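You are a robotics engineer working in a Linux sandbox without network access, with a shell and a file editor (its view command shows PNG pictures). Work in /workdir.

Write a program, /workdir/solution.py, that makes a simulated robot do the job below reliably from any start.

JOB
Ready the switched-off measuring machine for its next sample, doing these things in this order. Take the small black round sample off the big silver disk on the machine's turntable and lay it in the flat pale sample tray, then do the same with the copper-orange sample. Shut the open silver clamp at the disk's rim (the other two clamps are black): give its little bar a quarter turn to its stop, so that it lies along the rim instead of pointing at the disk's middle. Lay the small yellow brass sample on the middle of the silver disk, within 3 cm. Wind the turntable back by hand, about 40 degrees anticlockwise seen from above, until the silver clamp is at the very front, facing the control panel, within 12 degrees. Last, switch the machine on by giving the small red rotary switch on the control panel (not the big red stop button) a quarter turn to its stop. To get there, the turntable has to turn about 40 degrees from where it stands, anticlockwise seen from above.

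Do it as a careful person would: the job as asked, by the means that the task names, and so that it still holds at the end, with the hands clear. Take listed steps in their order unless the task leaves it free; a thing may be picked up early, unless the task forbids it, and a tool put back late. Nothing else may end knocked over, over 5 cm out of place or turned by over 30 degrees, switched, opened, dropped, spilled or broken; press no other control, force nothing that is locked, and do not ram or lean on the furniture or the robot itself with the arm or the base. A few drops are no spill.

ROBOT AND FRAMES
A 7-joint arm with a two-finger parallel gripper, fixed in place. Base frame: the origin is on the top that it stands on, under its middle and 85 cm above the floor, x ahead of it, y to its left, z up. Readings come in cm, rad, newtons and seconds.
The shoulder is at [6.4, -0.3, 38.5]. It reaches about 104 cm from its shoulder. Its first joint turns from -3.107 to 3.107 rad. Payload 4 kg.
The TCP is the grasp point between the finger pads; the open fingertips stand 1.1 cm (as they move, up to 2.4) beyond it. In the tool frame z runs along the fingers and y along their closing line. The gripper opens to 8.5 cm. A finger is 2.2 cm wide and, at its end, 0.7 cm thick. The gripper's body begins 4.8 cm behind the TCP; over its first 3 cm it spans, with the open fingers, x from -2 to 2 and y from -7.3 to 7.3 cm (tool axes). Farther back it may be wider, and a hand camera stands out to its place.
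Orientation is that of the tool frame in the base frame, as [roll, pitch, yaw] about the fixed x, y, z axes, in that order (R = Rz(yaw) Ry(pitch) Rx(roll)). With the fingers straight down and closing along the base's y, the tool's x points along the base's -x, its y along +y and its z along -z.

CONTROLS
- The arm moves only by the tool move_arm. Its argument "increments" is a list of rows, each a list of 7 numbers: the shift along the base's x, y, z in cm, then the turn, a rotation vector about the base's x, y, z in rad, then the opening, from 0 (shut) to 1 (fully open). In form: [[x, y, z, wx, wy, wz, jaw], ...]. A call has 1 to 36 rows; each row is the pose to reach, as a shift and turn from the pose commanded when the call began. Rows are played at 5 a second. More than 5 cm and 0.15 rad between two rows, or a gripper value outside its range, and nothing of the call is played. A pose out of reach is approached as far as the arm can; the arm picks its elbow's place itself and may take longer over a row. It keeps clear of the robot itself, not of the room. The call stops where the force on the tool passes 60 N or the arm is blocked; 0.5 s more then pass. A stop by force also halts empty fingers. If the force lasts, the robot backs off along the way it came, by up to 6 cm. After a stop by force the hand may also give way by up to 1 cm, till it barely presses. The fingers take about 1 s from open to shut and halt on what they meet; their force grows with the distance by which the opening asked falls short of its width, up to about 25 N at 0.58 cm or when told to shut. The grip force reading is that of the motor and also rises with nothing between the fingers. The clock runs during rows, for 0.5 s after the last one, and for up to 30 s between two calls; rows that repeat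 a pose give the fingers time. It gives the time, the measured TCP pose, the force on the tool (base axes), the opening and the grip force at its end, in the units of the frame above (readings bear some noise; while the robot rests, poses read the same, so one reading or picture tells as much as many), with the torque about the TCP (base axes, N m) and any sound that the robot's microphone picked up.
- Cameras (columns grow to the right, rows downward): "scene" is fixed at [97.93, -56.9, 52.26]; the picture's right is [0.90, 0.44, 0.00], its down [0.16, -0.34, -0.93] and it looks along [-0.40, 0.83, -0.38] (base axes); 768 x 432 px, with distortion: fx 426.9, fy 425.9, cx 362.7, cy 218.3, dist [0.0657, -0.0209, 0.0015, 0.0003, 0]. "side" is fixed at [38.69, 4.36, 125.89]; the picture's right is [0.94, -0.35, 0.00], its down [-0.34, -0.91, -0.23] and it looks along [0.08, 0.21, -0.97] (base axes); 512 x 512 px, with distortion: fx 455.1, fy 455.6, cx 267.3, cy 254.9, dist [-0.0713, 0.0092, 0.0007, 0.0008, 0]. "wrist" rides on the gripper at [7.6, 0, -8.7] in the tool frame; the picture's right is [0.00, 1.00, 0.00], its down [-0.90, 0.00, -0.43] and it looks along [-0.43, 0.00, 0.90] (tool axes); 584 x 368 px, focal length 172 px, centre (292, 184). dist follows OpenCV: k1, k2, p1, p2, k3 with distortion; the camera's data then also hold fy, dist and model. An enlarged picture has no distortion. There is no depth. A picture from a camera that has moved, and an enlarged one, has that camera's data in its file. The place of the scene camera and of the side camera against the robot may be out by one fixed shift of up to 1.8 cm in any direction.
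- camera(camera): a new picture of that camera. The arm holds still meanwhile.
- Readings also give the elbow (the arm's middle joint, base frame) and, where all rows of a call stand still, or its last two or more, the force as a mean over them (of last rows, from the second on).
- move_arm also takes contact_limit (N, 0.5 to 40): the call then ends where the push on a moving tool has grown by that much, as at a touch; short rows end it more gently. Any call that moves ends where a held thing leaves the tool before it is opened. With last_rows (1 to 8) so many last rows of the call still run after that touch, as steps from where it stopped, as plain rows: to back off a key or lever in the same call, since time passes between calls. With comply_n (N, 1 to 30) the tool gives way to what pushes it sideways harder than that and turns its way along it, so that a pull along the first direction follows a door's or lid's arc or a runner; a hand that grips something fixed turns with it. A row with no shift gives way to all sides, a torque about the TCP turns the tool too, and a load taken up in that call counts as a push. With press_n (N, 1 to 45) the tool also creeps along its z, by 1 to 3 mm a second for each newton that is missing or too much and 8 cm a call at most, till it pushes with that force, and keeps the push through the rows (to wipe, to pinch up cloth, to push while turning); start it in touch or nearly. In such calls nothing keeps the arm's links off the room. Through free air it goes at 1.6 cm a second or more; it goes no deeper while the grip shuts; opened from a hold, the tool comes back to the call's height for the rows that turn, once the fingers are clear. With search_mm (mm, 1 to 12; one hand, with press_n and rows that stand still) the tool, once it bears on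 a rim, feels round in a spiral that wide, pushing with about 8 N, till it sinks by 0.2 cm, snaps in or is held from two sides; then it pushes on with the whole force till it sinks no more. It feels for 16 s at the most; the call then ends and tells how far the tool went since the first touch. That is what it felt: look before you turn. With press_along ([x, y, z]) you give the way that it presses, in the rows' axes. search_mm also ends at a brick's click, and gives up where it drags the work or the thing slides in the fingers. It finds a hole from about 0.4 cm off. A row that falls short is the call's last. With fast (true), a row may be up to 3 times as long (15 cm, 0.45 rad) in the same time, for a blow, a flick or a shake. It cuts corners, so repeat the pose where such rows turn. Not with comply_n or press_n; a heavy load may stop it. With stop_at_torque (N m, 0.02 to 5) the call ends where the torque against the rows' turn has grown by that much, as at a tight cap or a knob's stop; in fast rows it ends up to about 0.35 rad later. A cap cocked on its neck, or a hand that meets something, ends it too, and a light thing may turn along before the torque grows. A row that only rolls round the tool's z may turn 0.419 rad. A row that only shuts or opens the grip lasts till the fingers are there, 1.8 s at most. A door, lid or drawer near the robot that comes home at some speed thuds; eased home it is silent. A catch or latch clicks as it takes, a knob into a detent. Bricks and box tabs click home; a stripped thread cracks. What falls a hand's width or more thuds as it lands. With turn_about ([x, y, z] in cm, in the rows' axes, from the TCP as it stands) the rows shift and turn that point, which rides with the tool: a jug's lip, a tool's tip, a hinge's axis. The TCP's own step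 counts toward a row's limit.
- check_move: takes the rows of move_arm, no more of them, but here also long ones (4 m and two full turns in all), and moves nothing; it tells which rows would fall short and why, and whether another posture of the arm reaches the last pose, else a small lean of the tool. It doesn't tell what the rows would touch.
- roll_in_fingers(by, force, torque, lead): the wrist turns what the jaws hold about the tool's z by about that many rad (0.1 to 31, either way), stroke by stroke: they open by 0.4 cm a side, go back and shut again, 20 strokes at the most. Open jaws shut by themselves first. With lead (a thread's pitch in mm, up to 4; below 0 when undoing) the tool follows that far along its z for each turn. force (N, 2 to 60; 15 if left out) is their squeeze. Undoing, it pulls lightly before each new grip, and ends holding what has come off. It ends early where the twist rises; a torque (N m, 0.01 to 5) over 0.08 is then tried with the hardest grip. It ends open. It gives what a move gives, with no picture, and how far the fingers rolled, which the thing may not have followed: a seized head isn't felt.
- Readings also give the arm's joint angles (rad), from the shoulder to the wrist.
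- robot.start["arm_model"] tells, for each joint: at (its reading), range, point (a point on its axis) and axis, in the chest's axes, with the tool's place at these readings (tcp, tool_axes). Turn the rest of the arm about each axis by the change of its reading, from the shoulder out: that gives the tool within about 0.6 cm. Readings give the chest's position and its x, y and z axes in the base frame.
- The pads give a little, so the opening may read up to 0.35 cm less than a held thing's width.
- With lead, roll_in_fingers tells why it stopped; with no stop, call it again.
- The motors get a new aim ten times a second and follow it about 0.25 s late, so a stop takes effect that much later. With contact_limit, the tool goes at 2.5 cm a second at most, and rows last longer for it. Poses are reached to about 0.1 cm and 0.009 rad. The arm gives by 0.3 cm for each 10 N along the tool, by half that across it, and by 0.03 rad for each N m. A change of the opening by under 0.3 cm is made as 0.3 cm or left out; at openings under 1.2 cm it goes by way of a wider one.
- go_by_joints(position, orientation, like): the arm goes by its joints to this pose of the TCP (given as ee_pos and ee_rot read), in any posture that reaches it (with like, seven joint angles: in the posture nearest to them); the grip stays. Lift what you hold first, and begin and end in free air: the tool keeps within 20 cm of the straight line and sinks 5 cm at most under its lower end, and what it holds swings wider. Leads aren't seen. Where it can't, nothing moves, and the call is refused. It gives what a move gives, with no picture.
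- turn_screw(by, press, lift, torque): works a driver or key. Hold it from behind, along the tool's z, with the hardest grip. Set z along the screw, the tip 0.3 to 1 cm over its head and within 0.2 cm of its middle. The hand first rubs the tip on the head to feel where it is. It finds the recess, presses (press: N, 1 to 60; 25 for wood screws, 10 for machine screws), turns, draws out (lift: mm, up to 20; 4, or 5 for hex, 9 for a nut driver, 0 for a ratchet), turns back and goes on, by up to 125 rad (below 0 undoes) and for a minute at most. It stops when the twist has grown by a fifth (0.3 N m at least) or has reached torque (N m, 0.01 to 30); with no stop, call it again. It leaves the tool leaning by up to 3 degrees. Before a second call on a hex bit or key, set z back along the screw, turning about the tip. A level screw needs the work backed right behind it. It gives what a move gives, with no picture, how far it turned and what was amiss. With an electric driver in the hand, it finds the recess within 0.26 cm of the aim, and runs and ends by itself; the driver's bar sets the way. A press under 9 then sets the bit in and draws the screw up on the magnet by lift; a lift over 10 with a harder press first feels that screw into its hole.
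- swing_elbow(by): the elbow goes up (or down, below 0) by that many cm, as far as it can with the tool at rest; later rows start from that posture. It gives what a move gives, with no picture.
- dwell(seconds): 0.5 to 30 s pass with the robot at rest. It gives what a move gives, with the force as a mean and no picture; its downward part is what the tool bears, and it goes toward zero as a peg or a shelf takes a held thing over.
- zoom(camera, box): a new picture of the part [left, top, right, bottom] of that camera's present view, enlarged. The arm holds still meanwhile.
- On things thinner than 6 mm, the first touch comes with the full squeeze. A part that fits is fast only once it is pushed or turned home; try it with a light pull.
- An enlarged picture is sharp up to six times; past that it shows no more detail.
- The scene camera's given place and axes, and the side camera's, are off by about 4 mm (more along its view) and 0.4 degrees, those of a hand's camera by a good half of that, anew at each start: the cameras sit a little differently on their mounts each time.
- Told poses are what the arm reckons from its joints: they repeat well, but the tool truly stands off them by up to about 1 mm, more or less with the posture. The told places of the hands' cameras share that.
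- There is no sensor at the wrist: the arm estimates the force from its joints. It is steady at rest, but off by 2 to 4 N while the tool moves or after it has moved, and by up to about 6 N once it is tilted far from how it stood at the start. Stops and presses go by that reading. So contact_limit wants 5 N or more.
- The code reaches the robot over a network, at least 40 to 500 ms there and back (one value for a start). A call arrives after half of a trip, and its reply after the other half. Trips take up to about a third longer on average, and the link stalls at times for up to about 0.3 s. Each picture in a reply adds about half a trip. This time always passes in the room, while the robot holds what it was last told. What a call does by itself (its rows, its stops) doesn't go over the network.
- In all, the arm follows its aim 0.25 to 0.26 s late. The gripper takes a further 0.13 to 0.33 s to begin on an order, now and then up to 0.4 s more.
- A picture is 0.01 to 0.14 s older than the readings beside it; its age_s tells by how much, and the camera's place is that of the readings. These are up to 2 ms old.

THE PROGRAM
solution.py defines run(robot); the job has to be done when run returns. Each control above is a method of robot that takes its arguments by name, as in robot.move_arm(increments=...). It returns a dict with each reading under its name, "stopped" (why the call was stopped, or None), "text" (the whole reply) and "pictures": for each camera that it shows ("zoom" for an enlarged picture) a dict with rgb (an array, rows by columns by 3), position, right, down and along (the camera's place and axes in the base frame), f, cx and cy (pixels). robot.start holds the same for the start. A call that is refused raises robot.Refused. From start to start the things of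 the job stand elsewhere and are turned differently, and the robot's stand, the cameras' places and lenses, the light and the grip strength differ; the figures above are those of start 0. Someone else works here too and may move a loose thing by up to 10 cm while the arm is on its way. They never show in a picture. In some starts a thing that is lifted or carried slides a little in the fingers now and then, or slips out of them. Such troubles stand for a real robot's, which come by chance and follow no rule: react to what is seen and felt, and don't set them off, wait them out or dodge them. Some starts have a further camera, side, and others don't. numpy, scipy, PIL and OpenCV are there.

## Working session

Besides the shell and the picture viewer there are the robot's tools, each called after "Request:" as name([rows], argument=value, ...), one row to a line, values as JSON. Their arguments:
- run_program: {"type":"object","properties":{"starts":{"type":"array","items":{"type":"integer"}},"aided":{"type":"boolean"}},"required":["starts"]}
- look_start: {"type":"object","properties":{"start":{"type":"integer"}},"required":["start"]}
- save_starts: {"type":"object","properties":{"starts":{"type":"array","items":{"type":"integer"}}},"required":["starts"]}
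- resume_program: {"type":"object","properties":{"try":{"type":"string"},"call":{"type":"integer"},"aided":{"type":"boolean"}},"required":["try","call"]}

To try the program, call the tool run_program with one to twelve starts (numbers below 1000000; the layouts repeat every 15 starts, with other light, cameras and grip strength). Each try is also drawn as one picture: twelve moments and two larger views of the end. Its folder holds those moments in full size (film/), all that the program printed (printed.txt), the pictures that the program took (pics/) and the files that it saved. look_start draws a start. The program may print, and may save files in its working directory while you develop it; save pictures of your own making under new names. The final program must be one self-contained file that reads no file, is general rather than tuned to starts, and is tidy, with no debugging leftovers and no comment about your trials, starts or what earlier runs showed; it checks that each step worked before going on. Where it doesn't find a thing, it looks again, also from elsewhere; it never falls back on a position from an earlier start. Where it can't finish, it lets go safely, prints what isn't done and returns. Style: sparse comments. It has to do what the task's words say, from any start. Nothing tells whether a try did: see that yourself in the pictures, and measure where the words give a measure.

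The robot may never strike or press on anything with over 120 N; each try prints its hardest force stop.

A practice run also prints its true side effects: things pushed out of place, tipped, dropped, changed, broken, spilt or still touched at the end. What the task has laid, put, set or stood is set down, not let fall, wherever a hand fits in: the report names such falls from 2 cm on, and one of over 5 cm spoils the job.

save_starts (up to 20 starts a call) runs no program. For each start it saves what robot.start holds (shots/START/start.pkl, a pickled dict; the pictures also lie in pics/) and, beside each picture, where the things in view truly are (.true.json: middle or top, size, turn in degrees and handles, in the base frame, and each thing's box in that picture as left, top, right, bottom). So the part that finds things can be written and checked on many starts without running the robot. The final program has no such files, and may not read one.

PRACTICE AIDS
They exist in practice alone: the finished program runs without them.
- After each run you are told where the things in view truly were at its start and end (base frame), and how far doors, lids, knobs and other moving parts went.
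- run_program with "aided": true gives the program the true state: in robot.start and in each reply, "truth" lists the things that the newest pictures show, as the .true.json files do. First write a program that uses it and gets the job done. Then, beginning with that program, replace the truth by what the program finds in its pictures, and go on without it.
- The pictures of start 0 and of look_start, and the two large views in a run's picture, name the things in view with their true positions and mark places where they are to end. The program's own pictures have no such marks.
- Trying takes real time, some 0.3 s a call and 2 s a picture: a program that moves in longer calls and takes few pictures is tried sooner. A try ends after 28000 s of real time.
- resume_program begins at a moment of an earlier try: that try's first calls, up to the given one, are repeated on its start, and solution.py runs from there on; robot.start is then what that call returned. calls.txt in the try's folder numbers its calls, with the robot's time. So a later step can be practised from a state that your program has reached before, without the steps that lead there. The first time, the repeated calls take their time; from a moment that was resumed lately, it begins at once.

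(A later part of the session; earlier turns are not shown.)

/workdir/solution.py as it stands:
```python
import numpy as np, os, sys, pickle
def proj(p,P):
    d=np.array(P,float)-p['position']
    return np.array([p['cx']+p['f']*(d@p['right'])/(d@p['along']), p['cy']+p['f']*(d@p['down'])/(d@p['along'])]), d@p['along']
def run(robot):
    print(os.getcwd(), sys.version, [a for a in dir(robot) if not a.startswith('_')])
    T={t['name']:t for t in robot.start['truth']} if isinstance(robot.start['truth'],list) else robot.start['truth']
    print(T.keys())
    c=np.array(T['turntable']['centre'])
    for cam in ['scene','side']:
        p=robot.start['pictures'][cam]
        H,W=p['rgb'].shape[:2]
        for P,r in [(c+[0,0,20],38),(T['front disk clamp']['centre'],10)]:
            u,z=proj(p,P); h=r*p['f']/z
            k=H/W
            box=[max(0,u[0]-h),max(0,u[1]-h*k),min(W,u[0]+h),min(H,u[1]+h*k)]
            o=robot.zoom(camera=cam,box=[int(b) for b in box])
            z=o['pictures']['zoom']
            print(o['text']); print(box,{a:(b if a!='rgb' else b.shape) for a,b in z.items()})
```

View /workdir/tmp/a.png

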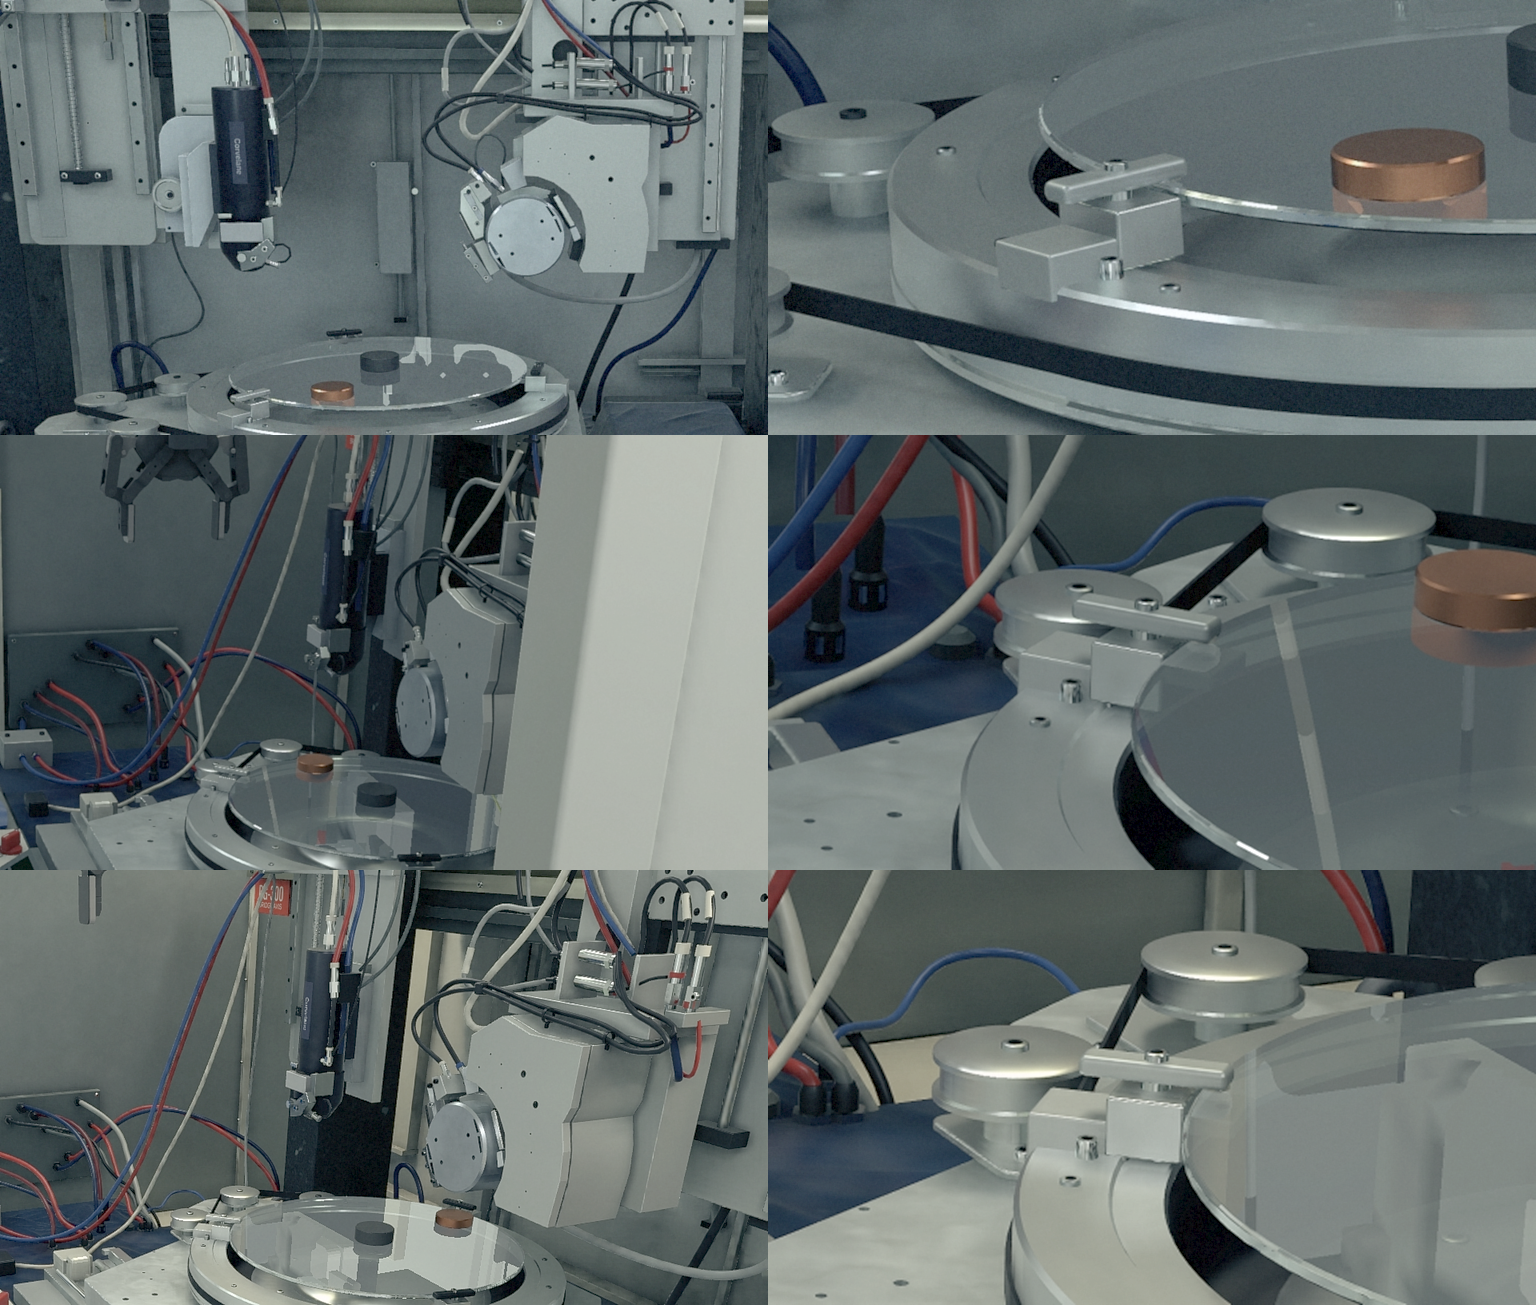

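```bash
cd /workdir; cat > lib.py <<'E'
import numpy as np, pickle, time
from scipy.spatial.transform import Rotation as Rot
def proj(p,P):
    d=np.array(P,float)-p['position']
    return np.array([p['cx']+p['f']*(d@p['right'])/(d@p['along']), p['cy']+p['f']*(d@p['down'])/(d@p['along'])]), d@p['along']
def toolR(az,tilt,roll=0):
    az,tilt,roll=np.radians([az,tilt,roll])
    h=np.array([np.cos(az),np.sin(az),0]); up=np.array([0,0,1.])
    z=h*np.sin(tilt)-up*np.cos(tilt); x=h*np.cos(tilt)+up*np.sin(tilt)
    R=np.column_stack([x,np.cross(z,x),z])
    return R@Rot.from_rotvec([0,0,roll]).as_matrix()
class A:
    def __init__(s,robot):
        s.r=robot; s.o=robot.start; s.jaw=1.0; s.pics=[]
    @property
    def p(s): return np.array(s.o['ee_pos'])
    @property
    def R(s): return Rot.from_euler('xyz',s.o['ee_rot']).as_matrix()
    def rows(s,p,R,jaw=None,step=4.5,ang=0.14):
        if jaw is None: jaw=s.jaw
        d=np.array(p)-s.p; w=Rot.from_matrix(R@s.R.T).as_rotvec()
        n=int(max(1,np.ceil(np.linalg.norm(d)/step),np.ceil(np.linalg.norm(w)/ang)))
        return [[*map(float,d*k/n),*map(float,w*k/n),float(jaw)] for k in range(1,n+1)]
    def go(s,p,R=None,jaw=None,step=4.5,ang=0.14,hold=0,**kw):
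        if R is None: R=s.R
        if jaw is not None: s.jaw=jaw
        rows=s.rows(p,R,None,step,ang)
        rows+= [rows[-1]]*hold
        s.o=s.r.move_arm(increments=rows,**kw)
        print('go',np.round(p,1),'->',s.o['ee_pos'],s.o['stopped'],'q',s.o['joint angles'],'el',s.o['elbow'],'F',s.o['wrist_force'],'w',s.o['grip_width'],list(s.o['pictures']))
        return s.o
    def zoom(s,cam,P,r,tag=''):
        p=s.r.start['pictures'][cam] if cam!='wrist' else s.wristcam()
        H,W=p['rgb'].shape[:2]
        u,z=proj(p,P); h=min(r*p['f']/z,W/2); k=H/W
        u=np.clip(u,[h,h*k],[W-h,H-h*k])
        o=s.r.zoom(camera=cam,box=[int(b) for b in [u[0]-h,u[1]-h*k,u[0]+h,u[1]+h*k]])
        z=dict(o['pictures']['zoom'],tag=tag,cam=cam,ee_pos=s.p,ee_R=s.R,q=s.o['joint angles'])
        s.pics.append(z); return z
    def wristcam(s):
        w=s.r.start['pictures']['wrist']; R0=Rot.from_euler('xyz',s.r.start['ee_rot']).as_matrix(); D=s.R@R0.T
        return dict(w,position=s.p+D@(w['position']-s.r.start['ee_pos']),right=D@w['right'],down=D@w['down'],along=D@w['along'])
    def cam(s,cam,tag=''):
        o=s.r.camera(camera=cam); z=dict(o['pictures'][cam],tag=tag,cam=cam,ee_pos=s.p,ee_R=s.R,q=s.o['joint angles']); s.pics.append(z); return z
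    def save(s,n='pics.pkl'): pickle.dump(s.pics,open(n,'wb'))
E
cat > body.py <<'E'
def run(robot):
    a=A(robot)
    T={t['name']:t for t in robot.start['truth']}
    c=np.array(T['turntable']['centre'])*[1,1,0]
    a.go([50,0,40],toolR(100,0))
    print(a.o['text'])
    a.go([60,-5,25],toolR(120,0))
    a.zoom('scene',a.p+[0,0,15],35,'hand'); a.zoom('scene',a.p+[0,0,6],18,'hand')
    a.go([60,-5,25],toolR(35,0))
    a.zoom('scene',a.p+[0,0,15],35,'hand'); a.zoom('scene',a.p+[0,0,6],18,'hand')
    a.go([60,-5,25],toolR(-55,0))
    a.zoom('scene',a.p+[0,0,6],18,'hand')
    a.go([60,-5,25],toolR(-55,0),jaw=0.5,hold=5)
    a.zoom('scene',a.p+[0,0,6],18,'hand')
    a.go([60,-5,25],toolR(-55,0),jaw=0,hold=5)
    a.zoom('scene',a.p+[0,0,6],18,'hand')
    a.go([50,10,35],toolR(60,0))
    for x,y,z,az,t in [(0,-30,35,90,60),(0,-22,35,90,100),(-12,-24,35,75,100),(-22,-22,35,50,100),(12,-24,35,105,100),(22,-24,35,115,95),(10,-22,25,100,100),(-10,-22,25,80,100),(0,-20,24,90,90),(0,-22,50,90,90),(-15,-24,50,70,90),(15,-24,50,105,90)]:
        a.go(c+[x,y,z],toolR(az,t))
        a.cam('wrist')
    a.save()
E
cat lib.py body.py > solution.py
```

```text
(no output)
```

Request:
run_program(starts=[0], aided=true)

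```text
start 0: the program ran to its end; ended at 43 s after 38 calls; force stops 0; side effects: none; picture: runs/003_start0/film.png
truly, at the start (base frame, cm): graphite sample middle [41.8, 60.0, 15.5], turned 0.0 degrees; sample tray middle [77.8, 8.1, 0.5], turned 94.0 degrees; copper sample middle [37.3, 48.7, 15.3], turned 80.0 degrees; front disk clamp middle [30.9, 48.1, 15.2], turned to 90.0 degrees (shut 0.0, open 90.0); brass sample middle [93.5, 0.8, 0.6], turned -24.0 degrees; middle of the circular disk top [41.8, 60.0, 14.8], turned -40.0 degrees; turntable middle [41.8, 60.0, 11.2], turned to -40.0 degrees (shut 0.0, open 360.0); mains switch middle [19.5, 25.7, 4.0], turned to 0.0 degrees (shut 0.0, open 90.0); black trigger lead middle [25.5, 63.0, 59.9]; arm head middle [22.0, 65.3, 44.2], slid to 0.0 (shut 0.0, open 7.2); grey probe lead middle [24.9, 64.1, 63.9]; black sensor lead middle [50.0, 58.0, 38.5]; grey shutter lead middle [24.8, 65.4, 63.2]; black filter lead middle [50.6, 59.2, 39.1]; second belt pulley middle [19.4, 49.8, 11.3], turned to 358.1 degrees (shut 0.0, open 360.0); blue air hose middle [-1.4, 49.7, 19.7]
truly, at the end (base frame, cm): graphite sample middle [41.8, 60.0, 15.5], turned 0.0 degrees; sample tray middle [77.8, 8.1, 0.5], turned 94.0 degrees; copper sample middle [37.3, 48.7, 15.3], turned 80.0 degrees; front disk clamp middle [30.9, 48.1, 15.2], turned to 90.0 degrees (shut 0.0, open 90.0); brass sample middle [93.5, 0.8, 0.6], turned -24.0 degrees; middle of the circular disk top [41.8, 60.0, 14.8], turned -40.0 degrees; turntable middle [41.8, 60.0, 11.2], turned to -40.0 degrees (shut 0.0, open 360.0); mains switch middle [19.5, 25.7, 4.0], turned to 0.0 degrees (shut 0.0, open 90.0); black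 sensor lead middle [50.0, 58.0, 38.5]; black filter lead middle [50.6, 59.2, 39.1]; sensor head middle [65.6, 63.8, 42.7], slid to 0.0 (shut 0.0, open 5.0); sensor drum middle [56.0, 59.7, 29.1], turned to 0.0 degrees (shut 0.0, open 10.0); right disk clamp middle [57.8, 57.5, 15.2], turned to -0.0 degrees (shut 0.0, open 90.0); sensor carriage middle [70.1, 73.4, 61.7], slid to 0.0 (shut 0.0, open 10.0); black trigger lead middle [25.5, 63.0, 59.9]; grey drum cable middle [65.1, 69.3, 21.5]
truly, parts that move: front disk clamp turns from 0 (shut) to 90 (open) degrees: 90 at the start, 90 to 90 on the way, 90 at the end; turntable turns from 0 (shut) to 360 (open) degrees: -40 at the start, -40 to -40 on the way, -40 at the end; mains switch turns from 0 (shut) to 90 (open) degrees: 0 at the start, 0 to 0 on the way, 0 at the end; arm head slides from 0 (shut) to 72 (open) mm: 0 at the start, 0 to 0 on the way, 0 at the end; second belt pulley turns from 0 (shut) to 360 (open) degrees: 358.1 at the start, 358.1 to 358.1 on the way, 358.1 at the end; home key slides from 0 (shut) to 2 (open) mm: -0 at the start, -0 to -0 on the way, -0 at the end; zero key slides from 0 (shut) to 2 (open) mm: -0 at the start, -0 to -0 on the way, -0 at the end; measure key slides from 0 (shut) to 2 (open) mm: -0 at the start, -0 to -0 on the way, -0 at the end
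 -1.0] w 8.52 []
go [60 -5 25] -> [59.99, -5.02, 24.97] None q [0.463, 0.904, 1.117, 1.415, -0.817, 1.321, -0.265] el [36.31, 14.09, 64.11] F [-0.3, 1.6, -1.1] w 8.52 []
go [60 -5 25] -> [59.97, -4.97, 25.0] None q [0.461, 0.908, 1.117, 1.405, -0.81, 1.33, -0.271] el [36.41, 14.1, 63.9] F [-0.4, 1.9, -1.3] w 4.28 []
go [60 -5 25] -> [59.98, -4.98, 25.02] None q [0.463, 0.901, 1.115, 1.417, -0.817, 1.319, -0.267] el [36.19, 14.1, 64.1] F [-0.7, 0.7, -0.5] w 0.0 []
go [50 10 35] -> [50.06, 10.0, 35.05] None q [0.737, 0.452, 0.771, 1.574, -0.323, 1.25, 1.138] el [20.39, 12.12, 76.1] F [0.1, 1.3, -0.8] w 0.0 []
go [41.8 30.  35. ] -> [41.79, 29.94, 35.01] None q [0.339, 0.456, 0.337, 2.105, -1.372, 1.244, 2.492] el [23.79, 5.71, 76.19] F [-1.9, 1.6, -3.4] w 0.0 []
go [41.8 38.  35. ] -> [41.81, 37.94, 34.9] None q [0.393, 1.018, 0.258, 2.11, -1.854, 1.946, 3.053] el [39.41, 13.18, 60.38] F [-3.7, 1.9, -6.2] w 0.0 []
go [29.8 36.  35. ] -> [40.91, 37.94, 34.96] None q [0.483, 1.035, 0.367, 2.159, -1.901, 2.047, 3.058] el [38.39, 16.29, 59.81] F [-4.2, 2.9, -6.6] w 0.0 []
go [19.8 38.  35. ] -> [40.78, 37.96, 35.07] None q [0.485, 1.031, 0.365, 2.164, -1.901, 2.046, 3.06] el [38.31, 16.4, 59.9] F [-3.8, 2.5, -6.7] w 0.0 []
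go [53.8 36.  35. ] -> [53.76, 36.02, 34.91] None q [0.157, 1.152, 0.073, 1.398, -1.595, 1.848, 2.536] el [44.09, 5.49, 55.6] F [-4.8, 3.0, -6.9] w 0.0 []
go [63.8 36.  35. ] -> [63.85, 35.99, 34.95] None q [0.108, 1.459, -0.014, 0.466, -1.525, 1.901, 1.916] el [47.6, 4.0, 43.17] F [-4.7, 3.9, -6.7] w 0.0 []
go [51.8 38.  25. ] -> [51.78, 37.96, 25.17] None q [0.009, 1.337, -0.241, 1.475, -1.459, 1.552, 2.784] el [46.89, -0.19, 48.39] F [-4.2, 2.8, -5.6] w 0.0 []
go [31.8 38.  25. ] -> [36.74, 37.93, 24.98] None q [-0.714, 2.196, -1.302, 2.169, -0.85, 0.021, 3.081] el [31.39, -23.29, 14.4] F [-2.9, 1.9, -5.3] w 0.0 []
go [41.8 40.  24. ] -> [41.7, 40.06, 23.98] None q [-0.552, 1.857, -1.29, 2.007, -0.744, 0.134, 2.693] el [39.99, -22.11, 27.2] F [-3.1, 2.0, -7.2] w 0.0 []
go [41.8 38.  50. ] -> [41.76, 37.91, 49.99] None q [-0.627, 1.218, -1.607, 2.065, -1.084, 0.194, 2.334] el [37.09, -24.0, 53.61] F [-4.4, 3.3, -5.9] w 0.0 []
go [26.8 36.  50. ] -> [32.44, 36.75, 49.99] None q [-0.463, 1.398, -2.014, 2.531, -0.567, -0.791, 1.712] el [42.39, -19.71, 46.29] F [-2.6, 1.9, -5.5] w 0.0 []
go [56.8 36.  50. ] -> [56.82, 35.98, 49.96] None q [-0.393, 1.318, -1.464, 1.206, -0.272, 1.035, 1.578] el [43.08, -16.61, 49.71] F [-2.4, 2.5, -5.1] w 0.0 []
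```

```bash
cd /workdir; head -30 runs/003_start0/printed.txt; cat > mont.py <<'E'
import cv2,numpy as np,glob,sys,pickle
def g(i,gam=0.6): return np.clip(255*(i/255.)**gam,0,255).astype(np.uint8)
def mont(ims,n,out,gam=0.6,labels=None):
    H=max(i.shape[0] for i in ims);W=max(i.shape[1] for i in ims)
    o=np.zeros((H*((len(ims)+n-1)//n),W*n,3),np.uint8)
    for k,i in enumerate(ims):
        i=np.ascontiguousarray(g(i,gam)); cv2.putText(i,str(labels[k] if labels else k),(5,18),0,0.6,(255,255,0),1)
        o[k//n*H:k//n*H+i.shape[0],k%n*W:k%n*W+i.shape[1]]=i
    cv2.imwrite(out,o[...,::-1])
if __name__=='__main__':
    P=pickle.load(open(sys.argv[1],'rb')); a,b,n=map(int,sys.argv[2:5])
    mont([p['rgb'] for p in P[a:b]],n,sys.argv[5],labels=list(range(a,b)))
E
python3 mont.py runs/003_start0/pics.pkl 0 7 2 tmp/a.png; python3 mont.py runs/003_start0/pics.pkl 7 19 3 tmp/b.png
```

```text
go [50  0 40] -> [49.99, 0.12, 40.04] None q [0.363, 0.342, 0.517, 1.496, -0.171, 1.351, 1.916] el [19.69, 4.51, 78.0] F [0.6, -0.4, 0.0] w 8.52 []
clock: 3.3
ee_pos: [49.99, 0.12, 40.04]
ee_rot: [-3.14, 0.0, 1.751]
wrist_force: [0.6, -0.4, 0.0]
wrist_torque: [0.03, 0.16, 0.17]
grip_width: 8.52
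gripper_force: 0.0
joint angles: [0.363, 0.342, 0.517, 1.496, -0.171, 1.351, 1.916]
elbow: [19.69, 4.51, 78.0]
joints allow a turn about the tool's z of: [5.76, -1.222]
chest position: [-0.0, -0.0, 38.48]
chest axes: [[1.0, 0.0, 0.0], [0.0, 1.0, 0.0], [0.0, 0.0, 1.0]]
go [60 -5 25] -> [59.99, -5.12, 25.05] None q [0.117, 0.703, 0.382, 1.391, -0.274, 1.103, 2.398] el [33.31, 2.6, 70.41] F [-0.4, -1.1, 1.2] w 8.52 []
go [60 -5 25] -> [60.04, -5.04, 24.94] None q [0.312, 0.773, 0.747, 1.403, -0.536, 1.176, 1.11] el [34.5, 8.38, 68.3] F [-1.2, -0.6, -1.0] w 8.52 []
go [60 -5 25] -> [59.99, -5.02, 24.97] None q [0.463, 0.904, 1.117, 1.415, -0.817, 1.321, -0.265] el [36.31, 14.09, 64.11] F [-0.3, 1.6, -1.1] w 8.52 []
go [60 -5 25] -> [59.97, -4.97, 25.0] None q [0.461, 0.908, 1.117, 1.405, -0.81, 1.33, -0.271] el [36.41, 14.1, 63.9] F [-0.4, 1.9, -1.3] w 4.28 []
go [60 -5 25] -> [59.98, -4.98, 25.02] None q [0.463, 0.901, 1.115, 1.417, -0.817, 1.319, -0.267] el [36.19, 14.1, 64.1] F [-0.7, 0.7, -0.5] w 0.0 []
go [50 10 35] -> [50.06, 10.0, 35.05] None q [0.737, 0.452, 0.771, 1.574, -0.323, 1.25, 1.138] el [20.39, 12.12, 76.1] F [0.1, 1.3, -0.8] w 0.0 []
go [41.8 30.  35. ] -> [41.79, 29.94, 35.01] None q [0.339, 0.456, 0.337, 2.105, -1.372, 1.244, 2.492] el [23.79, 5.71, 76.19] F [-1.9, 1.6, -3.4] w 0.0 []
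go [41.8 38.  35. ] -> [41.81, 37.94, 34.9] None q [0.393, 1.018, 0.258, 2.11, -1.854, 1.946, 3.053] el [39.41, 13.18, 60.38] F [-3.7, 1.9, -6.2] w 0.0 []
go [29.8 36.  35. ] -> [40.91, 37.94, 34.96] None q [0.483, 1.035, 0.367, 2.159, -1.901, 2.047, 3.058] el [38.39, 16.29, 59.81] F [-4.2, 2.9, -6.6] w 0.0 []
go [19.8 38.  35. ] -> [40.78, 37.96, 35.07] None q [0.485, 1.031, 0.365, 2.164, -1.901, 2.046, 3.06] el [38.31, 16.4, 59.9] F [-3.8, 2.5, -6.7] w 0.0 []
go [53.8 36.  35. ] -> [53.76, 36.02, 34.91] None q [0.157, 1.152, 0.073, 1.398, -1.595, 1.848, 2.536] el [44.09, 5.49, 55.6] F [-4.8, 3.0, -6.9] w 0.0 []
go [63.8 36.  35. ] -> [63.85, 35.99, 34.95] None q [0.108, 1.459, -0.014, 0.466, -1.525, 1.901, 1.916] el [47.6, 4.0, 43.17] F [-4.7, 3.9, -6.7] w 0.0 []
go [51.8 38.  25. ] -> [51.78, 37.96, 25.17] None q [0.009, 1.337, -0.241, 1.475, -1.459, 1.552, 2.784] el [46.89, -0.19, 48.39] F [-4.2, 2.8, -5.6] w 0.0 []
go [31.8 38.  25. ] -> [36.74, 37.93, 24.98] None q [-0.714, 2.196, -1.302, 2.169, -0.85, 0.021, 3.081] el [31.39, -23.29, 14.4] F [-2.9, 1.9, -5.3] w 0.0 []
go [41.8 40.  24. ] -> [41.7, 40.06, 23.98] None q [-0.552, 1.857, -1.29, 2.007, -0.744, 0.134, 2.693] el [39.99, -22.11, 27.2] F [-3.1, 2.0, -7.2] w 0.0 []
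go [41.8 38.  50. ] -> [41.76, 37.91, 49.99] None q [-0.627, 1.218, -1.607, 2.065, -1.084, 0.194, 2.334] el [37.09, -24.0, 53.61] F [-4.4, 3.3, -5.9] w 0.0 []
go [26.8 36.  50. ] -> [32.44, 36.75, 49.99] None q [-0.463, 1.398, -2.014, 2.531, -0.567, -0.791, 1.712] el [42.39, -19.71, 46.29] F [-2.6, 1.9, -5.5] w 0.0 []
```

View /workdir/tmp/a.png

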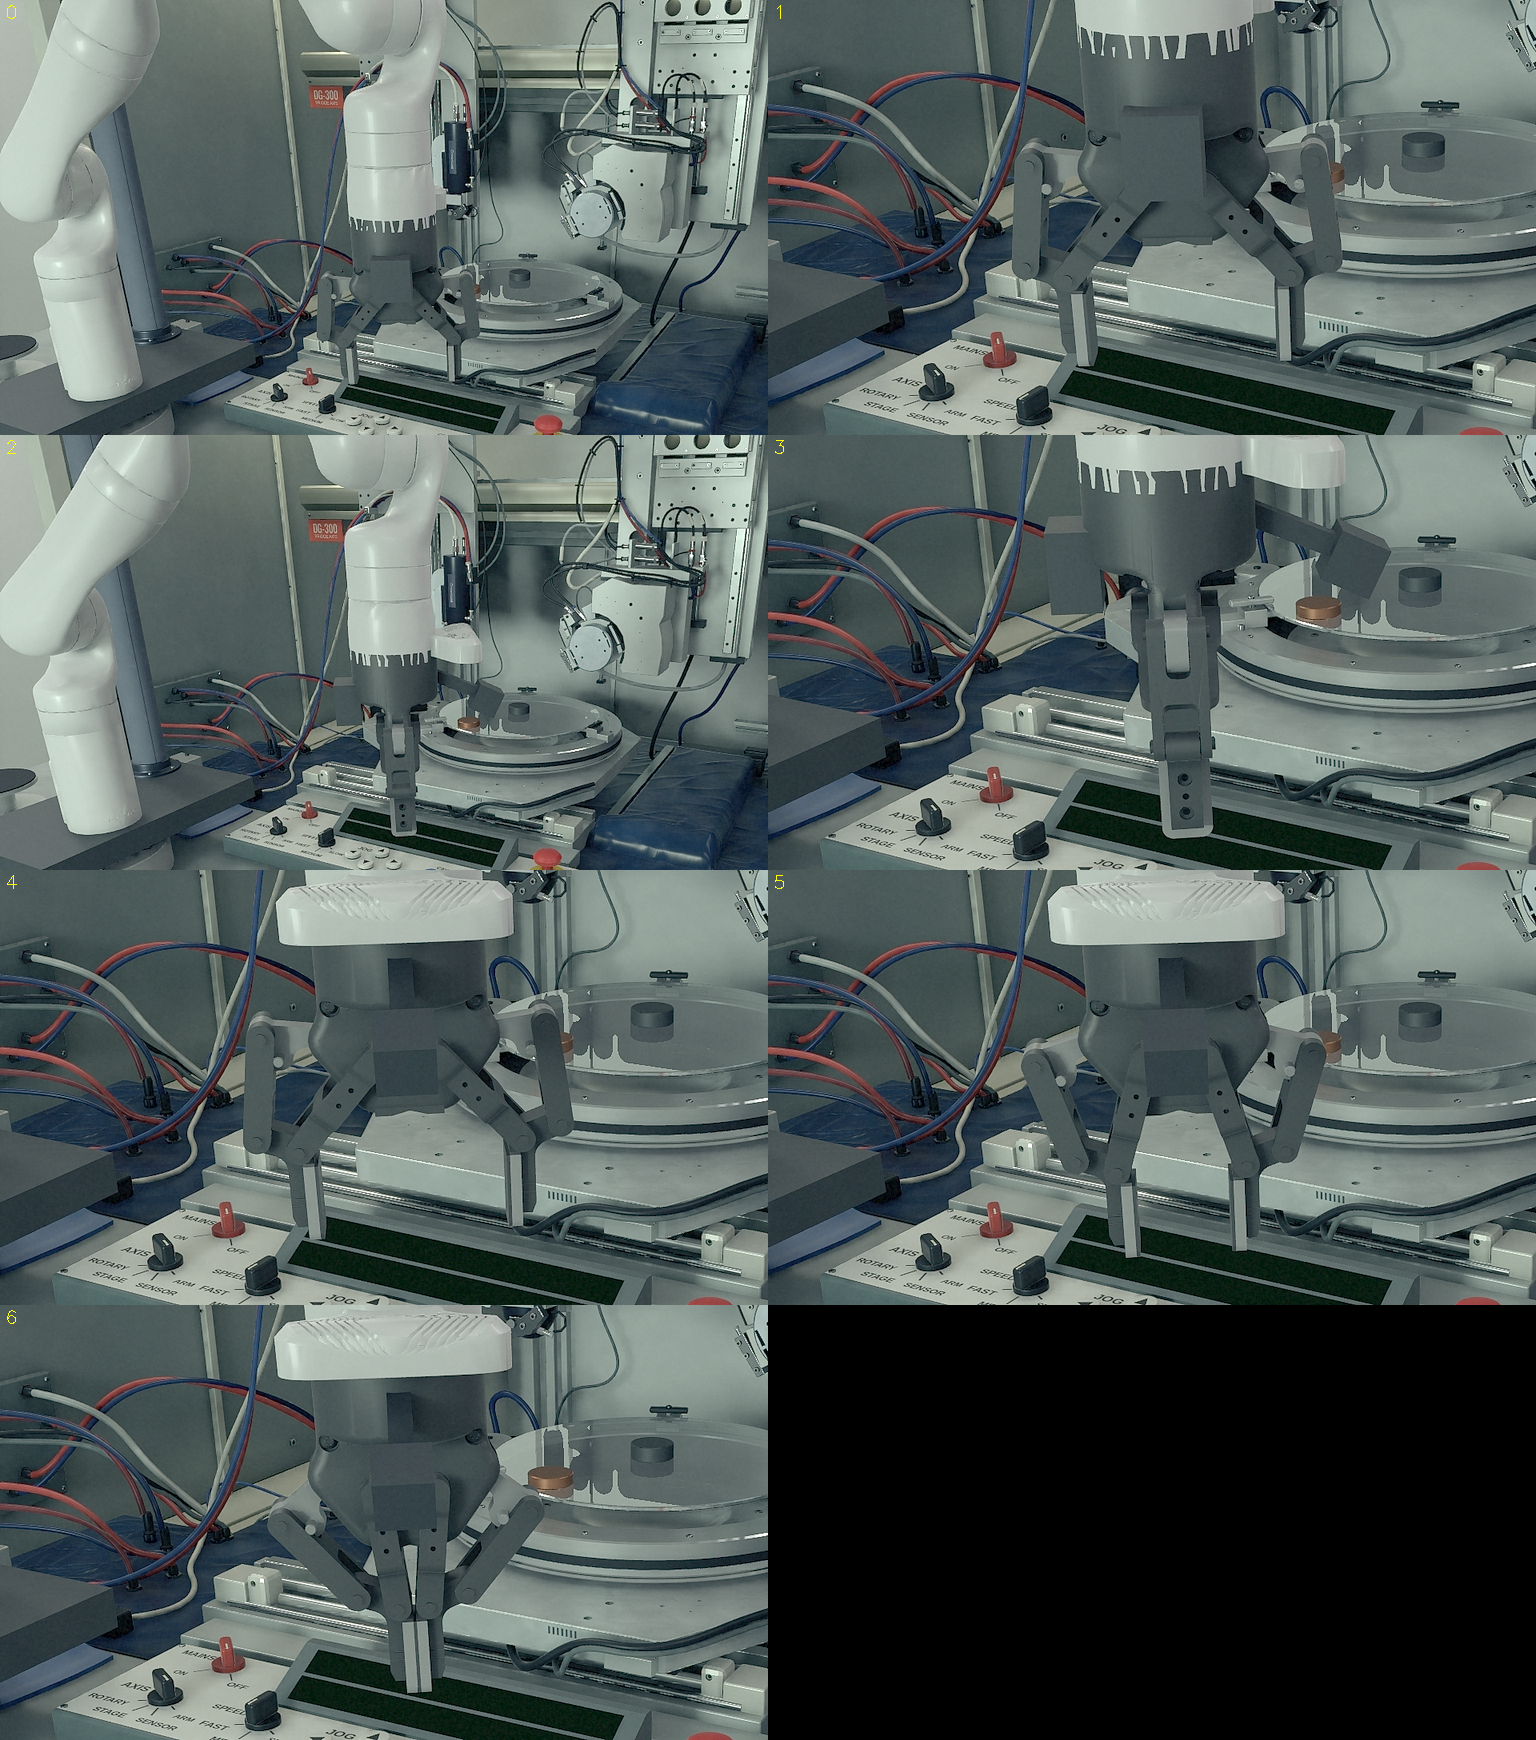

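View /workdir/tmp/b.png

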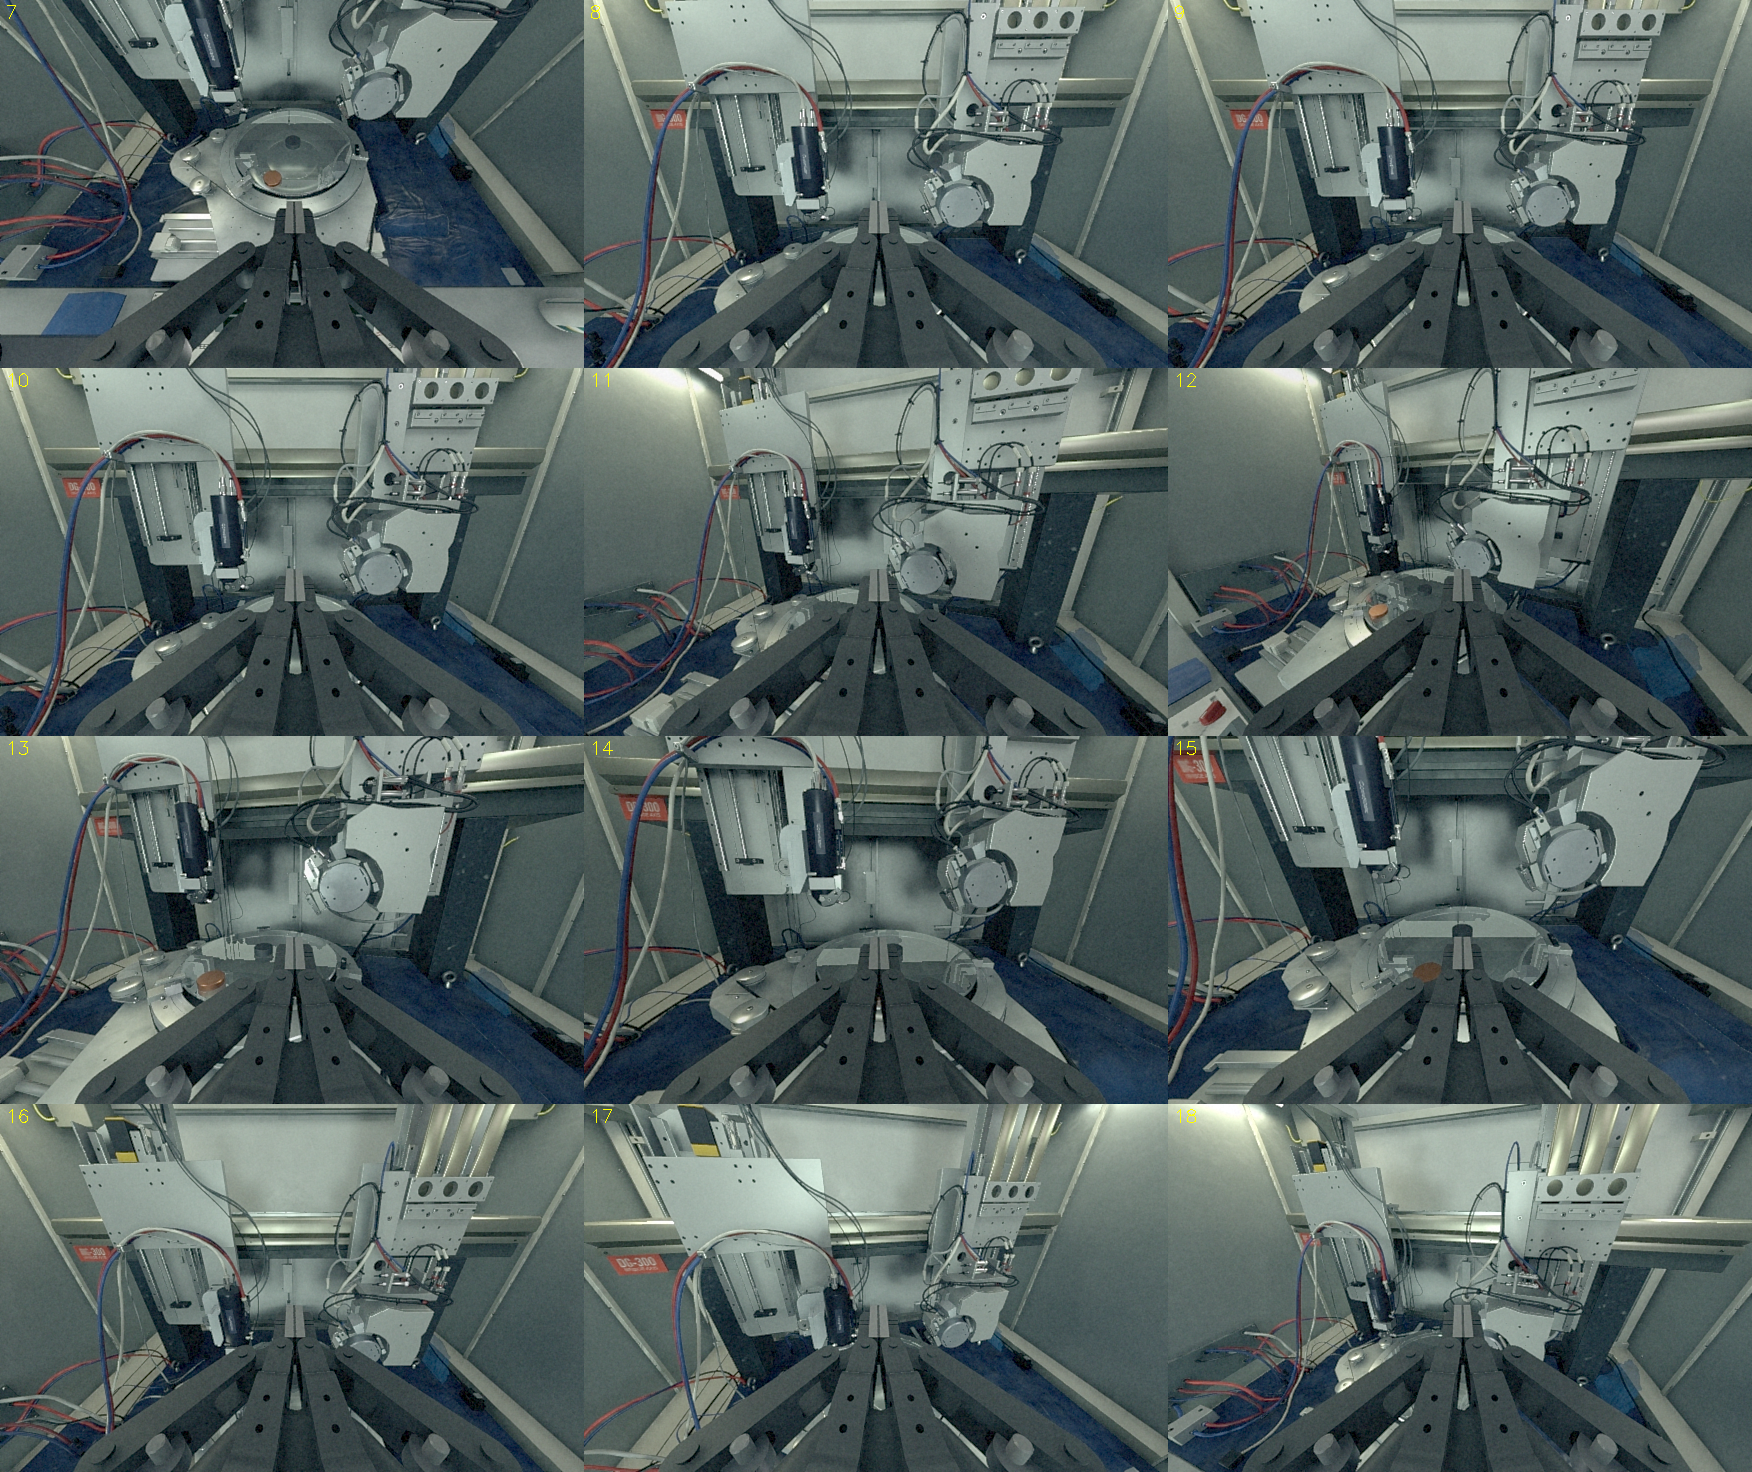

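```bash
cd /workdir; cat > t1.py <<'E'
import pickle,numpy as np,cv2
from mont import *
P=pickle.load(open('runs/003_start0/pics.pkl','rb'))
def rect(p,O,U,V,ur,vr,s):
    u=np.arange(ur[0],ur[1],1/s); v=np.arange(vr[0],vr[1],1/s)
    X=O+u[None,:,None]*U+v[:,None,None]*V-p['position']
    z=X@p['along']
    im=cv2.remap(g(p['rgb']),(p['cx']+p['f']*(X@p['right'])/z-.5).astype('f4'),(p['cy']+p['f']*(X@p['down'])/z-.5).astype('f4'),cv2.INTER_CUBIC)
    for a in range(int(np.ceil(ur[0])),int(ur[1])):
        if a%2==0:
            x=int((a-ur[0])*s); im[::4,x]=(255,255,0); cv2.putText(im,str(a),(x,12),0,.35,(255,255,0))
    for a in range(int(np.ceil(vr[0])),int(vr[1])):
        if a%2==0:
            y=int((a-vr[0])*s); im[y,::4]=(255,255,0); cv2.putText(im,str(a),(0,y),0,.35,(255,255,0))
    return im
if __name__=='__main__':
    o=[]
    for i,ax in [(2,0),(3,0),(0,1),(5,1)]:
        p=P[i];R=p['ee_R']
        o.append(rect(p,p['ee_pos'],R[:,ax],R[:,2],(-10,12),(-38,4),20))
    cv2.imwrite('tmp/a.png',np.hstack(o)[...,::-1])
E
python3 t1.py
```

```text
(no output)
```

View /workdir/tmp/a.png

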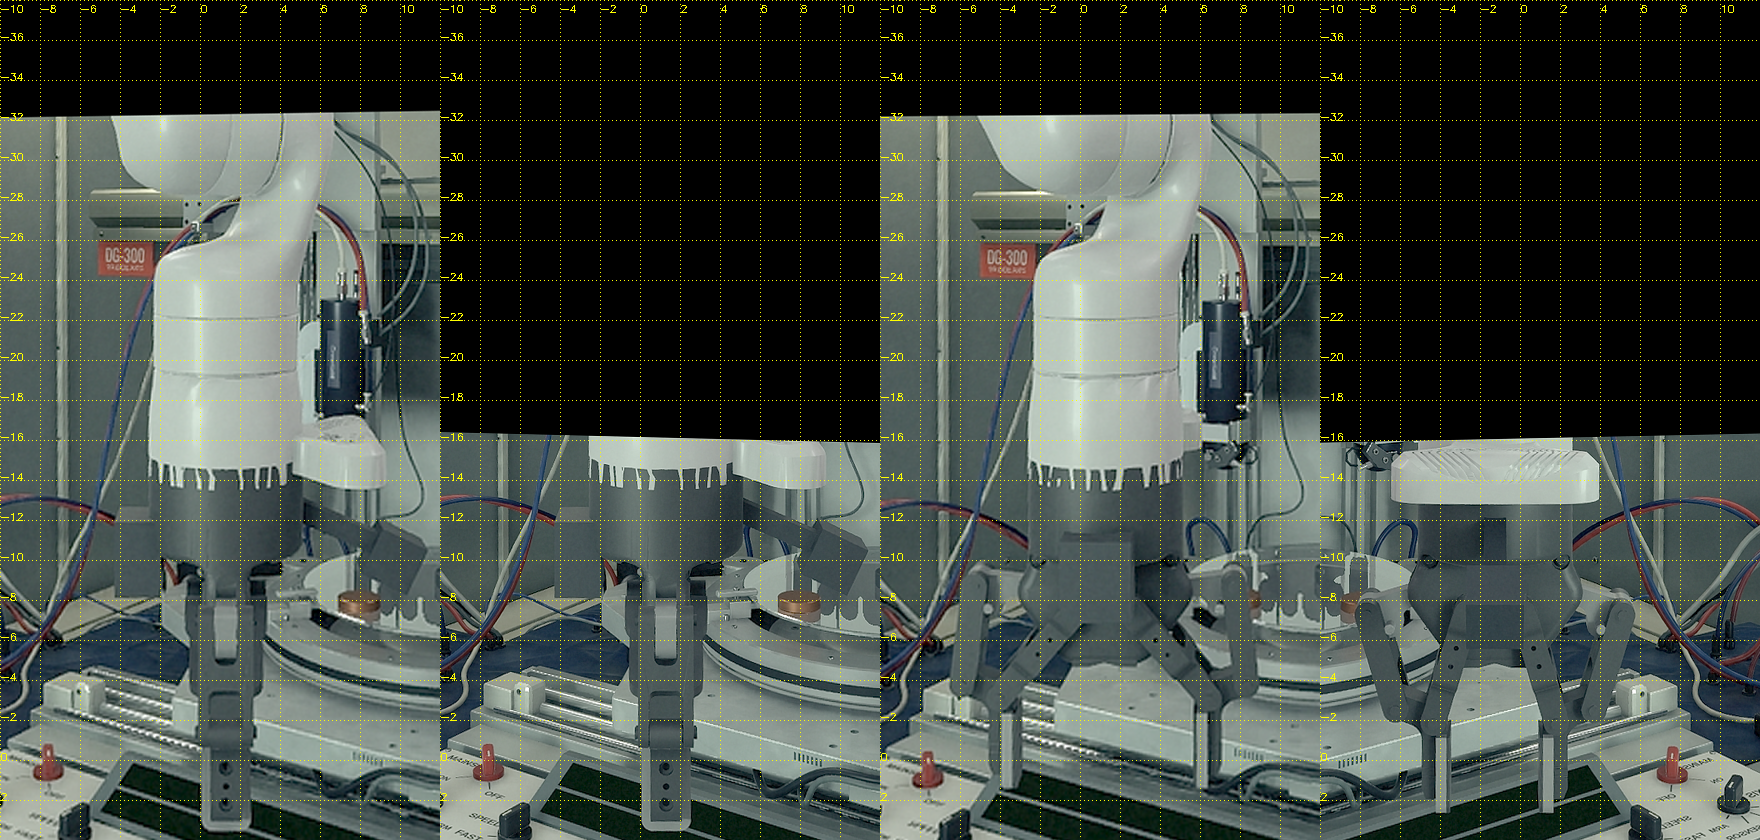

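```bash
cd /workdir; cat > t2.py <<'E'
from t1 import *
c=np.array([41.8,60,0])
o=[]
for i in [8,14,11,15]:
    p=P[i]
    o.append(rect(p,c,np.array([1,0,0.]),np.array([0,0,-1.]),(-24,24),(-56,-10),18))
cv2.imwrite('tmp/a.png',np.vstack([np.hstack(o[:2]),np.hstack(o[2:])])[...,::-1])
E
python3 t2.py
```

```text
(no output)
```

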